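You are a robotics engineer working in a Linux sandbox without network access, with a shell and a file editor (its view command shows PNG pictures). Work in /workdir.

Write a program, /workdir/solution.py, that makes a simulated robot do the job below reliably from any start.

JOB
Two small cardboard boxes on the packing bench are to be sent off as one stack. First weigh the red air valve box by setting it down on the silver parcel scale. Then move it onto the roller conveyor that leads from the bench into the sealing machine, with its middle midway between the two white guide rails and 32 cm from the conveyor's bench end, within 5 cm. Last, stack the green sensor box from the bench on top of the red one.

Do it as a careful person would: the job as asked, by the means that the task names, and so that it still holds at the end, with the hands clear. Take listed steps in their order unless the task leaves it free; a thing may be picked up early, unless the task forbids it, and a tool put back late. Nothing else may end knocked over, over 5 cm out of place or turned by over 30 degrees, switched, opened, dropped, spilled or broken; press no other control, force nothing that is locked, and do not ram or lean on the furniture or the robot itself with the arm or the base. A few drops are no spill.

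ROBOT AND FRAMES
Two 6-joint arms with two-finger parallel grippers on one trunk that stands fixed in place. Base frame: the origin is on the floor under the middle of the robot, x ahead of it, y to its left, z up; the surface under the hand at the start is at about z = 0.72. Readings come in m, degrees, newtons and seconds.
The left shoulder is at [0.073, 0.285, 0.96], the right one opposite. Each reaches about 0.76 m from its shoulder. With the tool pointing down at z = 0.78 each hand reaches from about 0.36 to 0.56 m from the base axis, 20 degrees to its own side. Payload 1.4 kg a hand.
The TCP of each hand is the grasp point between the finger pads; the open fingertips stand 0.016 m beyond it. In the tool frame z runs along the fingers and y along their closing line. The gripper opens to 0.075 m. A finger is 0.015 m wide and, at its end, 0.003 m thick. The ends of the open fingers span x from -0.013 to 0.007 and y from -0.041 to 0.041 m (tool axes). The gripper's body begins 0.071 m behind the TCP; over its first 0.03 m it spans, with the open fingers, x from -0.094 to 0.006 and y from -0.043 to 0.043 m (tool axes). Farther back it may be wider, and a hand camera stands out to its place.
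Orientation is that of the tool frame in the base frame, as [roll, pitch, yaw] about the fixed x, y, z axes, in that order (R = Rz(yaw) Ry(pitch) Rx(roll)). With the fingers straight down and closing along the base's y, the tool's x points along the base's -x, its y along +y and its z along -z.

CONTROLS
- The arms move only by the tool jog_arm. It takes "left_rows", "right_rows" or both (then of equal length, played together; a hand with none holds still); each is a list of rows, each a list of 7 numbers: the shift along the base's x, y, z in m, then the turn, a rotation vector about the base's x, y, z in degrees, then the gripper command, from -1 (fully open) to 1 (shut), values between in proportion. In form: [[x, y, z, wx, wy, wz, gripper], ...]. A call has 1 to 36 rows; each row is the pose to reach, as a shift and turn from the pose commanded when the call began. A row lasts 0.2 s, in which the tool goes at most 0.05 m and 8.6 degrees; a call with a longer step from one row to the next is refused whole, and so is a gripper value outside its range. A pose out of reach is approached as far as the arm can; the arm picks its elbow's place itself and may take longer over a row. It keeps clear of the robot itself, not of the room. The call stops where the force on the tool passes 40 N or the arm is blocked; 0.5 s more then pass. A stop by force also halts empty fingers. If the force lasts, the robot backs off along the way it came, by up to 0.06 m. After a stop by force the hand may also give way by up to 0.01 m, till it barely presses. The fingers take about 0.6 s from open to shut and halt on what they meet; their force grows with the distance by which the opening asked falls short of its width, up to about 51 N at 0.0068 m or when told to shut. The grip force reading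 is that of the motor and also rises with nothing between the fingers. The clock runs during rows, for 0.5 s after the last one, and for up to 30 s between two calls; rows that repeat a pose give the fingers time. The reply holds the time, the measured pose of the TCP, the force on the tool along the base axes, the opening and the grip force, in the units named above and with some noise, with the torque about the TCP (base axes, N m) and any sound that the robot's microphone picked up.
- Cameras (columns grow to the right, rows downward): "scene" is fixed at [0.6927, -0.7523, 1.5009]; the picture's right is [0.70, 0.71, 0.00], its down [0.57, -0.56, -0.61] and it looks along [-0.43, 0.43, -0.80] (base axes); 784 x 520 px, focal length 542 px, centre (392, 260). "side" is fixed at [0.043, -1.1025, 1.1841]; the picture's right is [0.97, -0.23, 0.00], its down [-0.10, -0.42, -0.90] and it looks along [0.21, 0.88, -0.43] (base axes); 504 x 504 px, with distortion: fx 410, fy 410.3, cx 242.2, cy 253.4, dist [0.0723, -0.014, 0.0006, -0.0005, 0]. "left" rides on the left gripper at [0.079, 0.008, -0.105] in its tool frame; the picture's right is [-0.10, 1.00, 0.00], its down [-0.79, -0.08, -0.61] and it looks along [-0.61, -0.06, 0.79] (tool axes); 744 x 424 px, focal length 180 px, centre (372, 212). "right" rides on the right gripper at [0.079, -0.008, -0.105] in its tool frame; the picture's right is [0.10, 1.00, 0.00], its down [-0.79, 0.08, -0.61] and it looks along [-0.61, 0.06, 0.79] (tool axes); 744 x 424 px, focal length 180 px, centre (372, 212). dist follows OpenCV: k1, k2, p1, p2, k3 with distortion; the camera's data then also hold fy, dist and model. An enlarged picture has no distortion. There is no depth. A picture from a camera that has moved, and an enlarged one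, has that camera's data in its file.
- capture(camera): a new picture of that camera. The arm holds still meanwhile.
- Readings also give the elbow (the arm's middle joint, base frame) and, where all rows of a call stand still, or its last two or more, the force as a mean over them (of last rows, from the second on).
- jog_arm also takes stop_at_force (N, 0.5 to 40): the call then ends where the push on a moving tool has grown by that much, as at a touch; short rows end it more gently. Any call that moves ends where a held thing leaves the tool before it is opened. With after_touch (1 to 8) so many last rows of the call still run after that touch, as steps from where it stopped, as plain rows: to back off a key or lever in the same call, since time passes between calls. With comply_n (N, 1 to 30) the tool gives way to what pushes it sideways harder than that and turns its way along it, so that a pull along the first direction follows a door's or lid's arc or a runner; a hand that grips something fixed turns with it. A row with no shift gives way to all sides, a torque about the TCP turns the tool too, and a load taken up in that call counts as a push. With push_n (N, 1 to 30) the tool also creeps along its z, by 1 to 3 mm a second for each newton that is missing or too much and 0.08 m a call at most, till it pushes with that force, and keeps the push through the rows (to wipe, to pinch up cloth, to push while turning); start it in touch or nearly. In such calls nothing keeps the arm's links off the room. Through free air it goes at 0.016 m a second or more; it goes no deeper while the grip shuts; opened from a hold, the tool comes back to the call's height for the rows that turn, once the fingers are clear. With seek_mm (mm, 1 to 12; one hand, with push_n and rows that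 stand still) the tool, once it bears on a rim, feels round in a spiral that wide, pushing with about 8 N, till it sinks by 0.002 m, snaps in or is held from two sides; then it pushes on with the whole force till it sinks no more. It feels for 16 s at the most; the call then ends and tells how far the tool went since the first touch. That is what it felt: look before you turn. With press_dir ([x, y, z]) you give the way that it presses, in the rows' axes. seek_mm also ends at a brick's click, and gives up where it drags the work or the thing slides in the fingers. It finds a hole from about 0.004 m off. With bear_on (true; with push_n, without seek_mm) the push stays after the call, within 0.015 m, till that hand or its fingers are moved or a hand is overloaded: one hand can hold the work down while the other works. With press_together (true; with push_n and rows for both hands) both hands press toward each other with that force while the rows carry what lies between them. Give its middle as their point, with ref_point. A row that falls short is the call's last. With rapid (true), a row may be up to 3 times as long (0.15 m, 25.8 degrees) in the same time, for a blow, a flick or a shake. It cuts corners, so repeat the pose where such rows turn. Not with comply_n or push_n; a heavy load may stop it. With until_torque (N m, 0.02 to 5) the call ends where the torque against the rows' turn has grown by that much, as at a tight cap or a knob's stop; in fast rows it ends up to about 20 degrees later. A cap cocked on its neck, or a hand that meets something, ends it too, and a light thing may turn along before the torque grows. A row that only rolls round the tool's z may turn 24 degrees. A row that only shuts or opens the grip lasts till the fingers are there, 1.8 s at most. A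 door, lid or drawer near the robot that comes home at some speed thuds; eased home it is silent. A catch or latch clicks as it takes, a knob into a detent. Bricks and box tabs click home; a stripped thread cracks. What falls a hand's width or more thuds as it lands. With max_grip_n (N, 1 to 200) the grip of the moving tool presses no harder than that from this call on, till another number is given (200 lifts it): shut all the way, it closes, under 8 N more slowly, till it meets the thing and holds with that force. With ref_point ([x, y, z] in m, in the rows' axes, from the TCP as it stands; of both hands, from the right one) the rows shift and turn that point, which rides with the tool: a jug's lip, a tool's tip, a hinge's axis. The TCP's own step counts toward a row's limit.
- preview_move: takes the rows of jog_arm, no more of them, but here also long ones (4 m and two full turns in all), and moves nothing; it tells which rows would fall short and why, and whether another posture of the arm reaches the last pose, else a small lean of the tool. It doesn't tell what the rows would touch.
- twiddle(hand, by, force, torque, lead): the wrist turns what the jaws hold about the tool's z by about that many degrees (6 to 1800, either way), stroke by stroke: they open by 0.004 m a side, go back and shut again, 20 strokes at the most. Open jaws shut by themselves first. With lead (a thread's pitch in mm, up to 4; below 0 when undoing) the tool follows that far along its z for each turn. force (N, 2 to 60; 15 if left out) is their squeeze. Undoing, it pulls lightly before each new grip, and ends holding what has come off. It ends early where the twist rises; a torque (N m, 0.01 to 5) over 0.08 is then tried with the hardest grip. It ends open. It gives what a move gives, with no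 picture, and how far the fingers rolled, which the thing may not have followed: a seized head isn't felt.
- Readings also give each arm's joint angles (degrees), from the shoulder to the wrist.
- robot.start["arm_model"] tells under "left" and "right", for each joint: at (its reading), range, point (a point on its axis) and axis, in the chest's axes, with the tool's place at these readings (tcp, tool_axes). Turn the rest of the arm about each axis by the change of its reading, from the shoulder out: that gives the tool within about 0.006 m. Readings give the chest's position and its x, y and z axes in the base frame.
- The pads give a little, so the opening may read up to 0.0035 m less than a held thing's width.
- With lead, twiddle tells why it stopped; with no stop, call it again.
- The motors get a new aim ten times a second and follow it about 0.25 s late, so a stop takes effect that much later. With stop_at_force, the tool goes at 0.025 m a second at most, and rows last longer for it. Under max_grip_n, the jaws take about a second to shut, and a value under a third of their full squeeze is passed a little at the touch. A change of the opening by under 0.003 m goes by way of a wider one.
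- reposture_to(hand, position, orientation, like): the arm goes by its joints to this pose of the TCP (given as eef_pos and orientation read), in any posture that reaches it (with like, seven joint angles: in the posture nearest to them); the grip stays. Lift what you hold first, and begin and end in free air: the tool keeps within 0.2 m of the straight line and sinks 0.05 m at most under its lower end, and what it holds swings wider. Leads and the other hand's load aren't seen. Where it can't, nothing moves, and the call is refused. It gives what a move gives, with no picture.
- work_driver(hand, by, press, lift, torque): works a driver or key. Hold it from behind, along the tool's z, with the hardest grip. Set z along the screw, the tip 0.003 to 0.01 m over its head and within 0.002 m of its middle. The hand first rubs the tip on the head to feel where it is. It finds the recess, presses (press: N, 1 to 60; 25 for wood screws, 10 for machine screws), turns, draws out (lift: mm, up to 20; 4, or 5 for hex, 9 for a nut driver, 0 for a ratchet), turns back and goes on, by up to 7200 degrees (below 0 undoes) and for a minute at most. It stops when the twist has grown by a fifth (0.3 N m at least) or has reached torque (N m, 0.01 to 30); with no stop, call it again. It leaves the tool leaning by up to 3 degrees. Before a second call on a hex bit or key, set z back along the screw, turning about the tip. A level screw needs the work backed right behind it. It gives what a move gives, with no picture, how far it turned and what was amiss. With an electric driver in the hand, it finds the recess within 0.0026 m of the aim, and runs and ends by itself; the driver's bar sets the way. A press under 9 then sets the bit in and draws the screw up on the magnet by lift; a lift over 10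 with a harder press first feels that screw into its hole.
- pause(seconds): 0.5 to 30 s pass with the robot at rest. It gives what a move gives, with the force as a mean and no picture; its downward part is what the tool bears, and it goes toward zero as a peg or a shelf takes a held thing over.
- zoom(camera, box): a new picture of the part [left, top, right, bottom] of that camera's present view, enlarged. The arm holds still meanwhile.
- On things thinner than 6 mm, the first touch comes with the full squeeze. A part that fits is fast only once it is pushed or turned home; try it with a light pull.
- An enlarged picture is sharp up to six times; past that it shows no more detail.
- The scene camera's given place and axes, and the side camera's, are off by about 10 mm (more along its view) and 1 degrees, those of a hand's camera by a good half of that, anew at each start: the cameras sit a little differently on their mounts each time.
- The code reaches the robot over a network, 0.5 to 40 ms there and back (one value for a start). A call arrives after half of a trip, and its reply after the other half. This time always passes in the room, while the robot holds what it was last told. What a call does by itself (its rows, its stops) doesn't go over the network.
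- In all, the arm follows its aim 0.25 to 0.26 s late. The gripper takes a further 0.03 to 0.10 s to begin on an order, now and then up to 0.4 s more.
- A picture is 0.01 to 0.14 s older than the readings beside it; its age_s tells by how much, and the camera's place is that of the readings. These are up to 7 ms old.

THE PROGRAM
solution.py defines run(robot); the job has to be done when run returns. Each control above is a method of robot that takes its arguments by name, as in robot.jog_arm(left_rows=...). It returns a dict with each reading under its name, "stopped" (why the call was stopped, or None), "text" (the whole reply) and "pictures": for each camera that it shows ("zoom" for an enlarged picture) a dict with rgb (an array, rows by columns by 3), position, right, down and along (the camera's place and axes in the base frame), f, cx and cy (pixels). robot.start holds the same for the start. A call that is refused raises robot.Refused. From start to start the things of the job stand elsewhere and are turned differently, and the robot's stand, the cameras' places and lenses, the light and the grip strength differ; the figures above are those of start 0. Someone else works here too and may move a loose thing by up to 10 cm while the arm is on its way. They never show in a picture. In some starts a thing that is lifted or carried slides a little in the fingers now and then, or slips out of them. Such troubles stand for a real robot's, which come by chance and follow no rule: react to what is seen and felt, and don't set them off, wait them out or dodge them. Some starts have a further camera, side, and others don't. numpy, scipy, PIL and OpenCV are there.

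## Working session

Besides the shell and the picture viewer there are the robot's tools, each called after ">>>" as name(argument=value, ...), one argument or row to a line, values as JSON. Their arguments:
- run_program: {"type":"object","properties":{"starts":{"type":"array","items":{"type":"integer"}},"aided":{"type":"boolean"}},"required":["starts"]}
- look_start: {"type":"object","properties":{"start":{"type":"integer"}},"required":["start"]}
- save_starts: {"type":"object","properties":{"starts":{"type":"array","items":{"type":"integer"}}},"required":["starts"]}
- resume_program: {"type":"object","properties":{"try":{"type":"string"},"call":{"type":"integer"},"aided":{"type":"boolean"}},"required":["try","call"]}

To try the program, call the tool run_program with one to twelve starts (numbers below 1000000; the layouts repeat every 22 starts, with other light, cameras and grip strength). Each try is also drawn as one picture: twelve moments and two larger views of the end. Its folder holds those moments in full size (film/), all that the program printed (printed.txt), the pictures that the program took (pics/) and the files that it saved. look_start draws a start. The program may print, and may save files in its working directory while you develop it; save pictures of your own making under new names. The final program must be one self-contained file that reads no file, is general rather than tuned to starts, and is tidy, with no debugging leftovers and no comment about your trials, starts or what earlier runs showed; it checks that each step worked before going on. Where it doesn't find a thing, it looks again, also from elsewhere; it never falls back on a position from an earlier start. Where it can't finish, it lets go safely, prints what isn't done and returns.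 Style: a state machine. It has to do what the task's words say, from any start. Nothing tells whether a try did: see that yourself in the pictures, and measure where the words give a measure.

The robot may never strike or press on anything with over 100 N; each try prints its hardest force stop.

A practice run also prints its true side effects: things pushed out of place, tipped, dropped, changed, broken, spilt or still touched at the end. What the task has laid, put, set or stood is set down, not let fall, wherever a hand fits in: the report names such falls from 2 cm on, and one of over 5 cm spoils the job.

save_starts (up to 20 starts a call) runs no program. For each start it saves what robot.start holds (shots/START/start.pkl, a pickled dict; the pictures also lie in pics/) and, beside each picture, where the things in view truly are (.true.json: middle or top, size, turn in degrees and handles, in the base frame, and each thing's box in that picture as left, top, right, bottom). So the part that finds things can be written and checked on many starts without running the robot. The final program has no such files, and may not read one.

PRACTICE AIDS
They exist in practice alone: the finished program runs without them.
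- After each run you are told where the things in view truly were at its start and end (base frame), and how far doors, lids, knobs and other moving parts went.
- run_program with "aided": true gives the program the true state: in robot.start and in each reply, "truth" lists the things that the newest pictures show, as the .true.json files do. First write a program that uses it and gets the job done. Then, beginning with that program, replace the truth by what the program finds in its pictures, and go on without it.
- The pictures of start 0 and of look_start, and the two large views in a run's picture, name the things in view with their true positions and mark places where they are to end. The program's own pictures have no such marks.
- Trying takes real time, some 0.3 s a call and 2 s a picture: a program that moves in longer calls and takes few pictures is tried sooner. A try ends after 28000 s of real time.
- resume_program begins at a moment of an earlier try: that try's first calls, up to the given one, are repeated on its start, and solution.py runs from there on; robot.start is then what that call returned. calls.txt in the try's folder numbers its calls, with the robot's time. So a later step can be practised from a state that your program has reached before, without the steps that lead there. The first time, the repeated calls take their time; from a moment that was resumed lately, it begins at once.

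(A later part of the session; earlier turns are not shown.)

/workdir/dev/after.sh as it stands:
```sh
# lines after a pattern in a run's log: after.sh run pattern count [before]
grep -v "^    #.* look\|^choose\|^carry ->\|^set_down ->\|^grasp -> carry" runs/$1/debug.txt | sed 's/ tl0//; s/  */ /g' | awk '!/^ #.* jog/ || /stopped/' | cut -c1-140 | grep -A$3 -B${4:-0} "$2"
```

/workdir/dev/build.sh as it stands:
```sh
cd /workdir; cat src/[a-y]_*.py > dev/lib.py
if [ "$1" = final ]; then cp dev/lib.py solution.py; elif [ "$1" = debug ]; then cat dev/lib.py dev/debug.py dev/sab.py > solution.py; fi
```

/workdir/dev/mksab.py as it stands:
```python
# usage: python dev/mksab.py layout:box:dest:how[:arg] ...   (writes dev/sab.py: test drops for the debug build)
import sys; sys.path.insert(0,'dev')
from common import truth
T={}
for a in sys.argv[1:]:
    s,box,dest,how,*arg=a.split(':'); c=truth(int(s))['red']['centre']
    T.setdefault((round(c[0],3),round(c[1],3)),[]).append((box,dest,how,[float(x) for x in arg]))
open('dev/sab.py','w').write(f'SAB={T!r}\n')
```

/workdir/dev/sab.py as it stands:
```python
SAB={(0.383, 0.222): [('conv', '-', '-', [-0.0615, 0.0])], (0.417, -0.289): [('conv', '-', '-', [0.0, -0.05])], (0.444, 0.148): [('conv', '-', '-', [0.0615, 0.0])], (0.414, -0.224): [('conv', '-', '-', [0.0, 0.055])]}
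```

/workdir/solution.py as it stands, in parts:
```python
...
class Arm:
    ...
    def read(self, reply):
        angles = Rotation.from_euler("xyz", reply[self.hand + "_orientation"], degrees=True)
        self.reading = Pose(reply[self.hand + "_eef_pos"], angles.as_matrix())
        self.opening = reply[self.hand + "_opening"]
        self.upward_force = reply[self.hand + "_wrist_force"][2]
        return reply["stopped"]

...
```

>>> run_program(
  starts=[1105,1104,1059,1070],
  aided=true,
)

```text
start 1105: the program ran to its end; ended at 204 s after 159 calls; force stops 0; side effects: none; picture: runs/034_start1105/film.png
truly, at the start (base frame, m): parts pack middle [0.383, 0.222, 0.747], turned -16.0 degrees; parcel scale pan top [0.569, 0.312, 0.74], turned 180.0 degrees; infeed conveyor top [0.536, -0.125, 0.72], turned 180.0 degrees; parts pack middle [0.314, 0.389, 0.742], turned -97.0 degrees; plain side flap of box a-twelve middle [0.125, 0.66, 1.025], turned to -5.0 degrees (shut 90.0, open -10.0); parcel scale tare button middle [0.514, 0.416, 0.741], slid to -0.0 (shut 0.0, open 0.002); third infeed roller middle [0.568, 0.035, 0.698], turned to 0.0 degrees (shut 0.0, open 360.0); fourth infeed roller middle [0.568, -0.027, 0.698], turned to 0.0 degrees (shut 0.0, open 360.0); sealed parcel middle [0.53, 0.6, 0.772], turned -177.0 degrees; second infeed roller middle [0.568, 0.096, 0.698], turned to 0.0 degrees (shut 0.0, open 360.0); fifth infeed roller middle [0.568, -0.088, 0.698], turned to 0.0 degrees (shut 0.0, open 360.0); parcel scale middle [0.569, 0.33, 0.731], turned 180.0 degrees; first infeed roller middle [0.568, 0.158, 0.698], turned to 0.0 degrees (shut 0.0, open 360.0); sixth infeed roller middle [0.568,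 -0.15, 0.698], turned to 0.0 degrees (shut 0.0, open 360.0); far end flap of box a-twelve middle [0.363, 0.823, 1.023], turned to -3.0 degrees (shut 90.0, open -10.0); seventh infeed roller middle [0.568, -0.211, 0.698], turned to 0.0 degrees (shut 0.0, open 360.0)
truly, at the end (base frame, m): parts pack middle [0.531, -0.117, 0.745], turned -94.0 degrees; parcel scale pan top [0.569, 0.312, 0.74], turned 180.0 degrees; infeed conveyor top [0.536, -0.125, 0.72], turned 180.0 degrees; parts pack middle [0.531, -0.107, 0.79], turned 106.0 degrees; plain side flap of box a-twelve middle [0.125, 0.66, 1.025], turned to -5.0 degrees (shut 90.0, open -10.0); flap kicker middle [0.527, -0.512, 1.141], turned to -0.0 degrees (shut 0.0, open 92.0); parcel scale tare button middle [0.514, 0.416, 0.741], slid to -0.0 (shut 0.0, open 0.002); sealed parcel middle [0.53, 0.6, 0.772], turned -177.0 degrees; near end flap of the unmarked box middle [0.536, -0.607, 0.949], turned to 86.7 degrees (shut 90.0, open -10.0); eighth infeed roller middle [0.568, -0.272, 0.698], turned to 0.0 degrees (shut 0.0, open 360.0); ninth infeed roller middle [0.568, -0.334, 0.698], turned to 0.0 degrees (shut 0.0, open 360.0); parcel scale middle [0.569, 0.33, 0.731], turned 180.0 degrees; far end flap of box a-twelve middle [0.363, 0.823, 1.023], turned to -3.0 degrees (shut 90.0, open -10.0); seventh infeed roller middle [0.568, -0.211, 0.698], turned to 0.0 degrees (shut 0.0, open 360.0); tenth infeed roller middle [0.568, -0.395, 0.698], turned to 0.0 degrees (shut 0.0, open 360.0); sixth infeed roller middle [0.568, -0.15, 0.698], turned to 0.0 degrees (shut 0.0, open 360.0)
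truly, parts that move: plain side flap of box a-twelve turns from 90 (shut) to -10 (open) degrees: -5 at the start, -5 to -5 on the way, -5 at the end; parcel scale tare button slides from 0 (shut) to 2 (open) mm: -0 at the start, -0 to -0 on the way, -0 at the end; third infeed roller turns from 0 (shut) to 360 (open) degrees: 0 at the start, 0 to 0 on the way, 0 at the end; fourth infeed roller turns from 0 (shut) to 360 (open) degrees: 0 at the start, 0 to 0 on the way, 0 at the end; second infeed roller turns from 0 (shut) to 360 (open) degrees: 0 at the start, 0 to 0 on the way, 0 at the end; fifth infeed roller turns from 0 (shut) to 360 (open) degrees: 0 at the start, 0 to 0 on the way, -0 at the end; first infeed roller turns from 0 (shut) to 360 (open) degrees: 0 at the start, 0 to 0 on the way, 0 at the end; sixth infeed roller turns from 0 (shut) to 360 (open) degrees: 0 at the start, 0 to 0 on the way, 0 at the end
carry: stopped in row 7 (left hand): the held thing left the tool; the commanded pose is now the measured one
The red box has left the hand.
The red box is weighed.
Done: the red box is weighed and lies on the conveyor, with the green box on top.

start 1104: the program ran to its end; ended at 151 s after 113 calls; force stops 0; side effects: none; picture: runs/034_start1104/film.png
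truly, at the start (base frame, m): parts pack middle [0.417, -0.289, 0.747], turned 93.0 degrees; parcel scale pan top [0.423, -0.5, 0.74], turned 90.0 degrees; infeed conveyor top [0.025, -0.536, 0.72], turned 90.0 degrees; parts pack middle [0.548, -0.278, 0.742], turned 168.0 degrees; measuring jug middle [0.45, 0.18, 0.794], turned 70.0 degrees; parcel scale middle [0.441, -0.5, 0.731], turned 90.0 degrees; second infeed roller middle [0.247, -0.568, 0.698], turned to 0.0 degrees (shut 0.0, open 360.0); first infeed roller middle [0.308, -0.568, 0.698], turned to 0.0 degrees (shut 0.0, open 360.0); parcel scale tare button middle [0.527, -0.445, 0.741], slid to -0.0 (shut 0.0, open 0.002); third infeed roller middle [0.185, -0.568, 0.698], turned to 0.0 degrees (shut 0.0, open 360.0); fourth infeed roller middle [0.124, -0.568, 0.698], turned to 0.0 degrees (shut 0.0, open 360.0); fifth infeed roller middle [0.062, -0.568, 0.698], turned to 0.0 degrees (shut 0.0, open 360.0)
truly, at the end (base frame, m): parts pack middle [0.031, -0.541, 0.745], turned -3.0 degrees; parcel scale pan top [0.423, -0.5, 0.74], turned 90.0 degrees; infeed conveyor top [0.025, -0.536, 0.72], turned 90.0 degrees; parts pack middle [0.03, -0.547, 0.79], turned -3.0 degrees; pen pot middle [0.43, 0.59, 0.771], turned 90.0 degrees; measuring jug middle [0.45, 0.18, 0.794], turned 70.0 degrees; parcel scale middle [0.441, -0.5, 0.731], turned 90.0 degrees; spray bottle trigger middle [0.595, 0.558, 0.947], turned to -0.0 degrees (shut 0.0, open 20.0); parcel scale tare button middle [0.527, -0.445, 0.741], slid to -0.0 (shut 0.0, open 0.002); first infeed roller middle [0.308, -0.568, 0.698], turned to 0.0 degrees (shut 0.0, open 360.0); second infeed roller middle [0.247, -0.568, 0.698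], turned to 0.0 degrees (shut 0.0, open 360.0); third infeed roller middle [0.185, -0.568, 0.698], turned to 0.0 degrees (shut 0.0, open 360.0); fourth infeed roller middle [0.124, -0.568, 0.698], turned to 0.0 degrees (shut 0.0, open 360.0); spray bottle middle [0.63, 0.57, 0.857], turned 20.0 degrees
truly, parts that move: second infeed roller turns from 0 (shut) to 360 (open) degrees: 0 at the start, 0 to 0 on the way, 0 at the end; first infeed roller turns from 0 (shut) to 360 (open) degrees: 0 at the start, 0 to 0 on the way, 0 at the end; parcel scale tare button slides from 0 (shut) to 2 (open) mm: -0 at the start, -0 to -0 on the way, -0 at the end; third infeed roller turns from 0 (shut) to 360 (open) degrees: 0 at the start, 0 to 0 on the way, 0 at the end; fourth infeed roller turns from 0 (shut) to 360 (open) degrees: 0 at the start, 0 to 0 on the way, 0 at the end; fifth infeed roller turns from 0 (shut) to 360 (open) degrees: 0 at the start, 0 to 0 on the way, -0 at the end; spray bottle trigger turns from 0 (shut) to 20 (open) degrees: -0 at the start, -0 to -0 on the way, -0 at the end; sixth infeed roller turns from 0 (shut) to 360 (open) degrees: 0 at the start, 0 to 0 on the way, -0 at the end
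The red box is weighed.
Done: the red box is weighed and lies on the conveyor, with the green box on top.

start 1059: the program ran to its end; ended at 195 s after 160 calls; force stops 0; side effects: none; picture: runs/034_start1059/film.png
truly, at the start (base frame, m): parts pack middle [0.444, 0.148, 0.747], turned -39.0 degrees; parcel scale pan top [0.599, 0.054, 0.74], turned 135.0 degrees; infeed conveyor top [0.362, -0.326, 0.72], turned 135.0 degrees; parts pack middle [0.535, 0.346, 0.742], turned -147.0 degrees; third infeed roller middle [0.497, -0.235, 0.698], turned to 0.0 degrees (shut 0.0, open 360.0); fourth infeed roller middle [0.454, -0.279, 0.698], turned to 0.0 degrees (shut 0.0, open 360.0); second infeed roller middle [0.541, -0.192, 0.698], turned to 0.0 degrees (shut 0.0, open 360.0); fifth infeed roller middle [0.41, -0.322, 0.698], turned to 0.0 degrees (shut 0.0, open 360.0); first infeed roller middle [0.584, -0.148, 0.698], turned to 0.0 degrees (shut 0.0, open 360.0); sixth infeed roller middle [0.367, -0.366, 0.698], turned to 0.0 degrees (shut 0.0, open 360.0); measuring jug middle [0.192, 0.521, 0.794], turned 148.0 degrees; parcel scale middle [0.612, 0.067, 0.731], turned 135.0 degrees; seventh infeed roller middle [0.323, -0.409, 0.698], turned to 0.0 degrees (shut 0.0, open 360.0); parcel scale tare button middle [0.634, 0.167, 0.741], slid to -0.0 (shut 0.0, open 0.002); plain side flap of box a-twelve middle [0.626, 0.52, 1.025], turned to -5.0 degrees (shut 90.0, open -10.0); eighth infeed roller middle [0.28, -0.453, 0.698], turned to 0.0 degrees (shut 0.0, open 360.0)
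truly, at the end (base frame, m): parts pack middle [0.366, -0.322, 0.745], turned 42.0 degrees; parcel scale pan top [0.599, 0.054, 0.74], turned 135.0 degrees; infeed conveyor top [0.362, -0.326, 0.72], turned 135.0 degrees; parts pack middle [0.365, -0.325, 0.79], turned -138.0 degrees; measuring jug middle [0.192, 0.521, 0.794], turned 148.0 degrees; sixth infeed roller middle [0.367, -0.366, 0.698], turned to 0.0 degrees (shut 0.0, open 360.0); seventh infeed roller middle [0.323, -0.409, 0.698], turned to 0.0 degrees (shut 0.0, open 360.0); fifth infeed roller middle [0.41, -0.322, 0.698], turned to -0.1 degrees (shut 0.0, open 360.0); eighth infeed roller middle [0.28, -0.453, 0.698], turned to 0.0 degrees (shut 0.0, open 360.0); fourth infeed roller middle [0.454, -0.279, 0.698], turned to 0.0 degrees (shut 0.0, open 360.0); ninth infeed roller middle [0.236, -0.496, 0.698], turned to 0.0 degrees (shut 0.0, open 360.0); third infeed roller middle [0.497, -0.235, 0.698], turned to 0.0 degrees (shut 0.0, open 360.0); flap kicker middle [0.082, -0.593, 1.141], turned to -0.0 degrees (shut 0.0, open 92.0); plain side flap of box a-twelve middle [0.626, 0.52, 1.025], turned to -5.0 degrees (shut 90.0, open -10.0); tenth infeed roller middle [0.193, -0.54, 0.698], turned to 0.0 degrees (shut 0.0, open 360.0); second infeed roller middle [0.541, -0.192, 0.698], turned to 0.0 degrees (shut 0.0, open 360.0)
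truly, parts that move: third infeed roller turns from 0 (shut) to 360 (open) degrees: 0 at the start, 0 to 0 on the way, 0 at the end; fourth infeed roller turns from 0 (shut) to 360 (open) degrees: 0 at the start, 0 to 0 on the way, 0 at the end; second infeed roller turns from 0 (shut) to 360 (open) degrees: 0 at the start, 0 to 0 on the way, 0 at the end; fifth infeed roller turns from 0 (shut) to 360 (open) degrees: 0 at the start, -0.1 to 0 on the way, -0.1 at the end; first infeed roller turns from 0 (shut) to 360 (open) degrees: 0 at the start, 0 to 0 on the way, 0 at the end; sixth infeed roller turns from 0 (shut) to 360 (open) degrees: 0 at the start, 0 to 0 on the way, 0 at the end; seventh infeed roller turns from 0 (shut) to 360 (open) degrees: 0 at the start, 0 to 0 on the way, 0 at the end; parcel scale tare button slides from 0 (shut) to 2 (open) mm: -0 at the start, -0 to -0 on the way, -0 at the end
The red box is weighed.
grasp: stopped in row 1 (right hand): the held thing left the tool; the commanded pose is now the measured one
The red box has left the hand.
Done: the red box is weighed and lies on the conveyor, with the green box on top.

start 1070: the program ran to its end; ended at 190 s after 153 calls; force stops 0; side effects: none; picture: runs/034_start1070/film.png
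truly, at the start (base frame, m): parts pack middle [0.414, -0.224, 0.747], turned 89.0 degrees; parcel scale pan top [0.512, -0.512, 0.74], turned 90.0 degrees; infeed conveyor top [0.075, -0.586, 0.72], turned 90.0 degrees; parts pack middle [0.638, -0.186, 0.742], turned -86.0 degrees; measuring jug middle [0.5, 0.13, 0.794], turned 70.0 degrees; parcel scale middle [0.53, -0.512, 0.731], turned 90.0 degrees; second infeed roller middle [0.297, -0.618, 0.698], turned to 0.0 degrees (shut 0.0, open 360.0); third infeed roller middle [0.235, -0.618, 0.698], turned to 0.0 degrees (shut 0.0, open 360.0); first infeed roller middle [0.358, -0.618, 0.698], turned to 0.0 degrees (shut 0.0, open 360.0); parcel scale tare button middle [0.616, -0.457, 0.741], slid to -0.0 (shut 0.0, open 0.002); fourth infeed roller middle [0.174, -0.618, 0.698], turned to 0.0 degrees (shut 0.0, open 360.0)
truly, at the end (base frame, m): parts pack middle [0.081, -0.587, 0.745], turned -1.0 degrees; parcel scale pan top [0.512, -0.512, 0.74], turned 90.0 degrees; infeed conveyor top [0.075, -0.586, 0.72], turned 90.0 degrees; parts pack middle [0.08, -0.587, 0.79], turned -1.0 degrees; pen pot middle [0.48, 0.54, 0.771], turned 90.0 degrees; spray bottle trigger middle [0.646, 0.507, 0.947], turned to -0.0 degrees (shut 0.0, open 20.0); parcel scale middle [0.53, -0.512, 0.731], turned 90.0 degrees; measuring jug middle [0.5, 0.13, 0.794], turned 70.0 degrees; second infeed roller middle [0.297, -0.618, 0.698], turned to 0.0 degrees (shut 0.0, open 360.0); third infeed roller middle [0.235, -0.618, 0.698], turned to 0.0 degrees (shut 0.0, open 360.0); first infeed roller middle [0.358, -0.618, 0.698], turned to 0.0 degrees (shut 0.0, open 360.0); parcel scale tare button middle [0.616,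 -0.457, 0.741], slid to -0.0 (shut 0.0, open 0.002)
truly, parts that move: second infeed roller turns from 0 (shut) to 360 (open) degrees: 0 at the start, 0 to 0 on the way, 0 at the end; third infeed roller turns from 0 (shut) to 360 (open) degrees: 0 at the start, 0 to 0 on the way, 0 at the end; first infeed roller turns from 0 (shut) to 360 (open) degrees: 0 at the start, 0 to 0 on the way, 0 at the end; parcel scale tare button slides from 0 (shut) to 2 (open) mm: -0 at the start, -0 to -0 on the way, -0 at the end; fourth infeed roller turns from 0 (shut) to 360 (open) degrees: 0 at the start, 0 to 0 on the way, 0 at the end; spray bottle trigger turns from 0 (shut) to 20 (open) degrees: -0 at the start, -0 to -0 on the way, -0 at the end; fifth infeed roller turns from 0 (shut) to 360 (open) degrees: 0 at the start, 0 to 0 on the way, 0 at the end; sixth infeed roller turns from 0 (shut) to 360 (open) degrees: 0 at the start, 0 to 0 on the way, 0 at the end
grasp: the arm fell short
The red box is weighed.
Done: the red box is weighed and lies on the conveyor, with the green box on top.
```

```bash
cd /workdir; for s in 1105 1104 1059 1070; do echo == $s; grep -n "conv q\|check_conveyor\|check_delivery\|confirm.*conve\|^search\|SABOT\|near red" runs/034_start$s/debug.txt | sed 's/  */ /g; s/red b \[.*conve/conve/' | cut -c1-130; done
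```

```text
== 1105
1: near red b 0.91 [375.2 249.1 745.6]
7: conv q 0.93 [527.1 -97.6 707.8] 89.7
9:search -> check_conveyor conve [527.2 -97.7 720. ] y90 l0 err[-8.8 27.3 -0. ] -0.3 tl0 
13: conv q 0.65 [ 523. -122.5 711. ] 89.6
16: conv q 0.89 [ 533.4 -124.8 721.3] 89.8
17:check_conveyor -> choose conve [ 533.1 -124.8 720. ] y90 l0 err[-2.9 0.2 0. ] -0.3 tl0 
18:SABOTAGE ('conv', '-', '-', [-0.0615, 0.0])
41: near red b 0.99 [381.2 220.4 746.3]
152: confirm True 0.42 conve [ 532.5 -191.1 720. ] y90 l0 err[ -3.5 -66.1 0. ] -0.3 tl0
166:check_placing -> check_delivery 
168: near red b 0.93 [ 519.2 -149.3 743.9]
169: conv q 0.97 [527. -97.8 707.5] 89.7
170:check_delivery -> check_conveyor 
173: conv q 0.83 [ 529.8 -124.8 719.6] 89.6
174:check_conveyor -> choose conve [ 535.1 -124.3 720. ] y90 l0 err[-0.9 0.7 0. ] -0.3 tl0 
202: confirm True 0.59 conve [ 529.7 -117.7 720. ] y90 l0 err[-6.3 7.3 0. ] -0.3 tl0
217:check_placing -> check_delivery 
219: near red b 0.92 [524.7 -83.8 743.7]
220: conv q 0.98 [527. -97.8 707.5] 89.7
221:check_delivery -> choose 
== 1104
1: near red b 0.94 [ 418.9 -285.3 744.7]
7: conv q 0.74 [ 29.4 -526. 712.4] -0.6
9:search -> check_conveyor conve [ 29.4 -525.9 720. ] y-1 l0 err[ 4.4 10.1 0. ] -0.6 tl0 
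13: conv q 0.91 [ 16. -568.5 727.8] 1.7
14:check_conveyor -> choose conve [ 16.8 -547.7 720. ] y-1 l0 err[ -8.2 -11.7 0. ] -0.6 tl0 
15:SABOTAGE ('conv', '-', '-', [0.0, -0.05])
89: confirm True 0.36 conve [ 2.5 -591.5 720. ] y-1 l0 err[-22.5 -55.5 0. ] -0.6 tl0
100:check_placing -> check_delivery 
103: near red b 0.85 [ 35.3 -568.1 740.2]
104: conv q 0.73 [ 29.1 -525.8 712.1] -0.7
105:check_delivery -> check_conveyor 
108: conv q 0.9 [ 21.8 -560.3 714.7] 1.6
109:check_conveyor -> choose conve [ 15.4 -548.5 720. ] y-1 l0 err[ -9.6 -12.5 0. ] -0.7 tl0 
132: confirm True 0.38 conve [ 3.1 -551.5 720. ] y-1 l0 err[-21.9 -15.5 0. ] -0.7 tl0
144:check_placing -> check_delivery 
147: near red b 0.87 [ 35. -531.4 740.4]
148: conv q 0.73 [ 29.2 -525.9 712.3] -0.7
149:check_delivery -> choose 
== 1059
1: near red b 0.99 [415.1 141.7 716.5]
7: conv q 0.93 [ 360.8 -348. 720. ] 44.8
9:search -> check_conveyor conve [ 360.8 -348. 720. ] y45 l0 err[ -1.2 -22. 0. ] -0.2 tl0 
13: conv q 0.93 [ 368.1 -331.4 724.8] 47.7
14:check_conveyor -> choose conve [ 363.6 -325.3 720. ] y45 l0 err[1.6 0.7 0. ] -0.2 tl0 
15:SABOTAGE ('conv', '-', '-', [0.0615, 0.0])
25: near red b 0.98 [522.3 208.2 749.3]
96: near red b 0.88 [593.8 61.8 763.7]
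126: confirm True 0.59 conve [ 407.3 -280.8 720. ] y45 l0 err[45.3 45.2 0. ] -0.2 tl0
136:check_placing -> check_delivery 
138: near red b 0.99 [ 405.2 -298. 744.1]
139: conv q 0.92 [ 360.8 -348. 720. ] 44.8
140:check_delivery -> check_conveyor 
143: conv q 0.88 [ 361.4 -324.8 722.7] 47.7
144:check_conveyor -> choose conve [ 364. -325.1 720. ] y45 l0 err[2. 0.9 0. ] -0.2 tl0 
167: confirm True 0.6 conve [ 364.2 -326.1 720. ] y45 l0 err[ 2.2 -0.1 0. ] -0.2 tl0
179:check_placing -> check_delivery 
181: near red b 1.0 [ 362. -341.5 744.2]
182: conv q 0.92 [ 360.8 -348. 720. ] 44.8
183:check_delivery -> choose 
== 1070
1: near red b 0.86 [ 413.7 -221.1 749.2]
7: conv q 0.77 [ 86.7 -588.6 726.3] 0.8
9:search -> check_conveyor conve [ 86.7 -588.6 720. ] y1 l0 err[11.7 -2.6 -0. ] 0.8 tl0 
13: conv q 0.81 [ 66.4 -583.9 727.2] 2.0
14:check_conveyor -> choose conve [ 77.3 -580.8 720. ] y1 l0 err[2.3 5.2 0. ] 0.8 tl0 
15:SABOTAGE ('conv', '-', '-', [0.0, 0.055])
25: near red b 0.97 [ 467.2 -287.3 748.2]
117: confirm True 0.4 conve [ 77.5 -533.3 720. ] y1 l0 err[ 2.5 52.7 0. ] 0.8 tl0
128:check_placing -> check_delivery 
130: near red b 0.95 [ 82.7 -550.1 745.1]
131: conv q 0.77 [ 86.8 -588.6 726.4] 0.8
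132:check_delivery -> check_conveyor 
135: conv q 0.83 [ 74.9 -585.6 721.9] 1.9
136:check_conveyor -> choose conve [ 76.6 -581.9 720. ] y1 l0 err[1.6 4.1 0. ] 0.8 tl0 
159: confirm True 0.57 conve [ 76.2 -580.5 720. ] y1 l0 err[1.2 5.5 0. ] 0.8 tl0
171:check_placing -> check_delivery 
173: near red b 0.95 [ 84.6 -592.6 744.5]
174: conv q 0.76 [ 86.8 -588.6 726.4] 0.8
175:check_delivery -> choose 
```

```bash
cd /workdir; python dev/mksab.py; sh dev/build.sh final; awk 'length>104' solution.py; grep -n -i "truth\|debug\|pickle\|open(\|trial\|start [0-9]" solution.py; python -m pyflakes solution.py 2>/dev/null; python -c "import ast;ast.parse(open('solution.py').read())"; wc -l solution.py; md5sum solution.py
```

```text
1961 solution.py
9c84b85857e3e1b1d3ccbfcd7b4c9e37  solution.py
```

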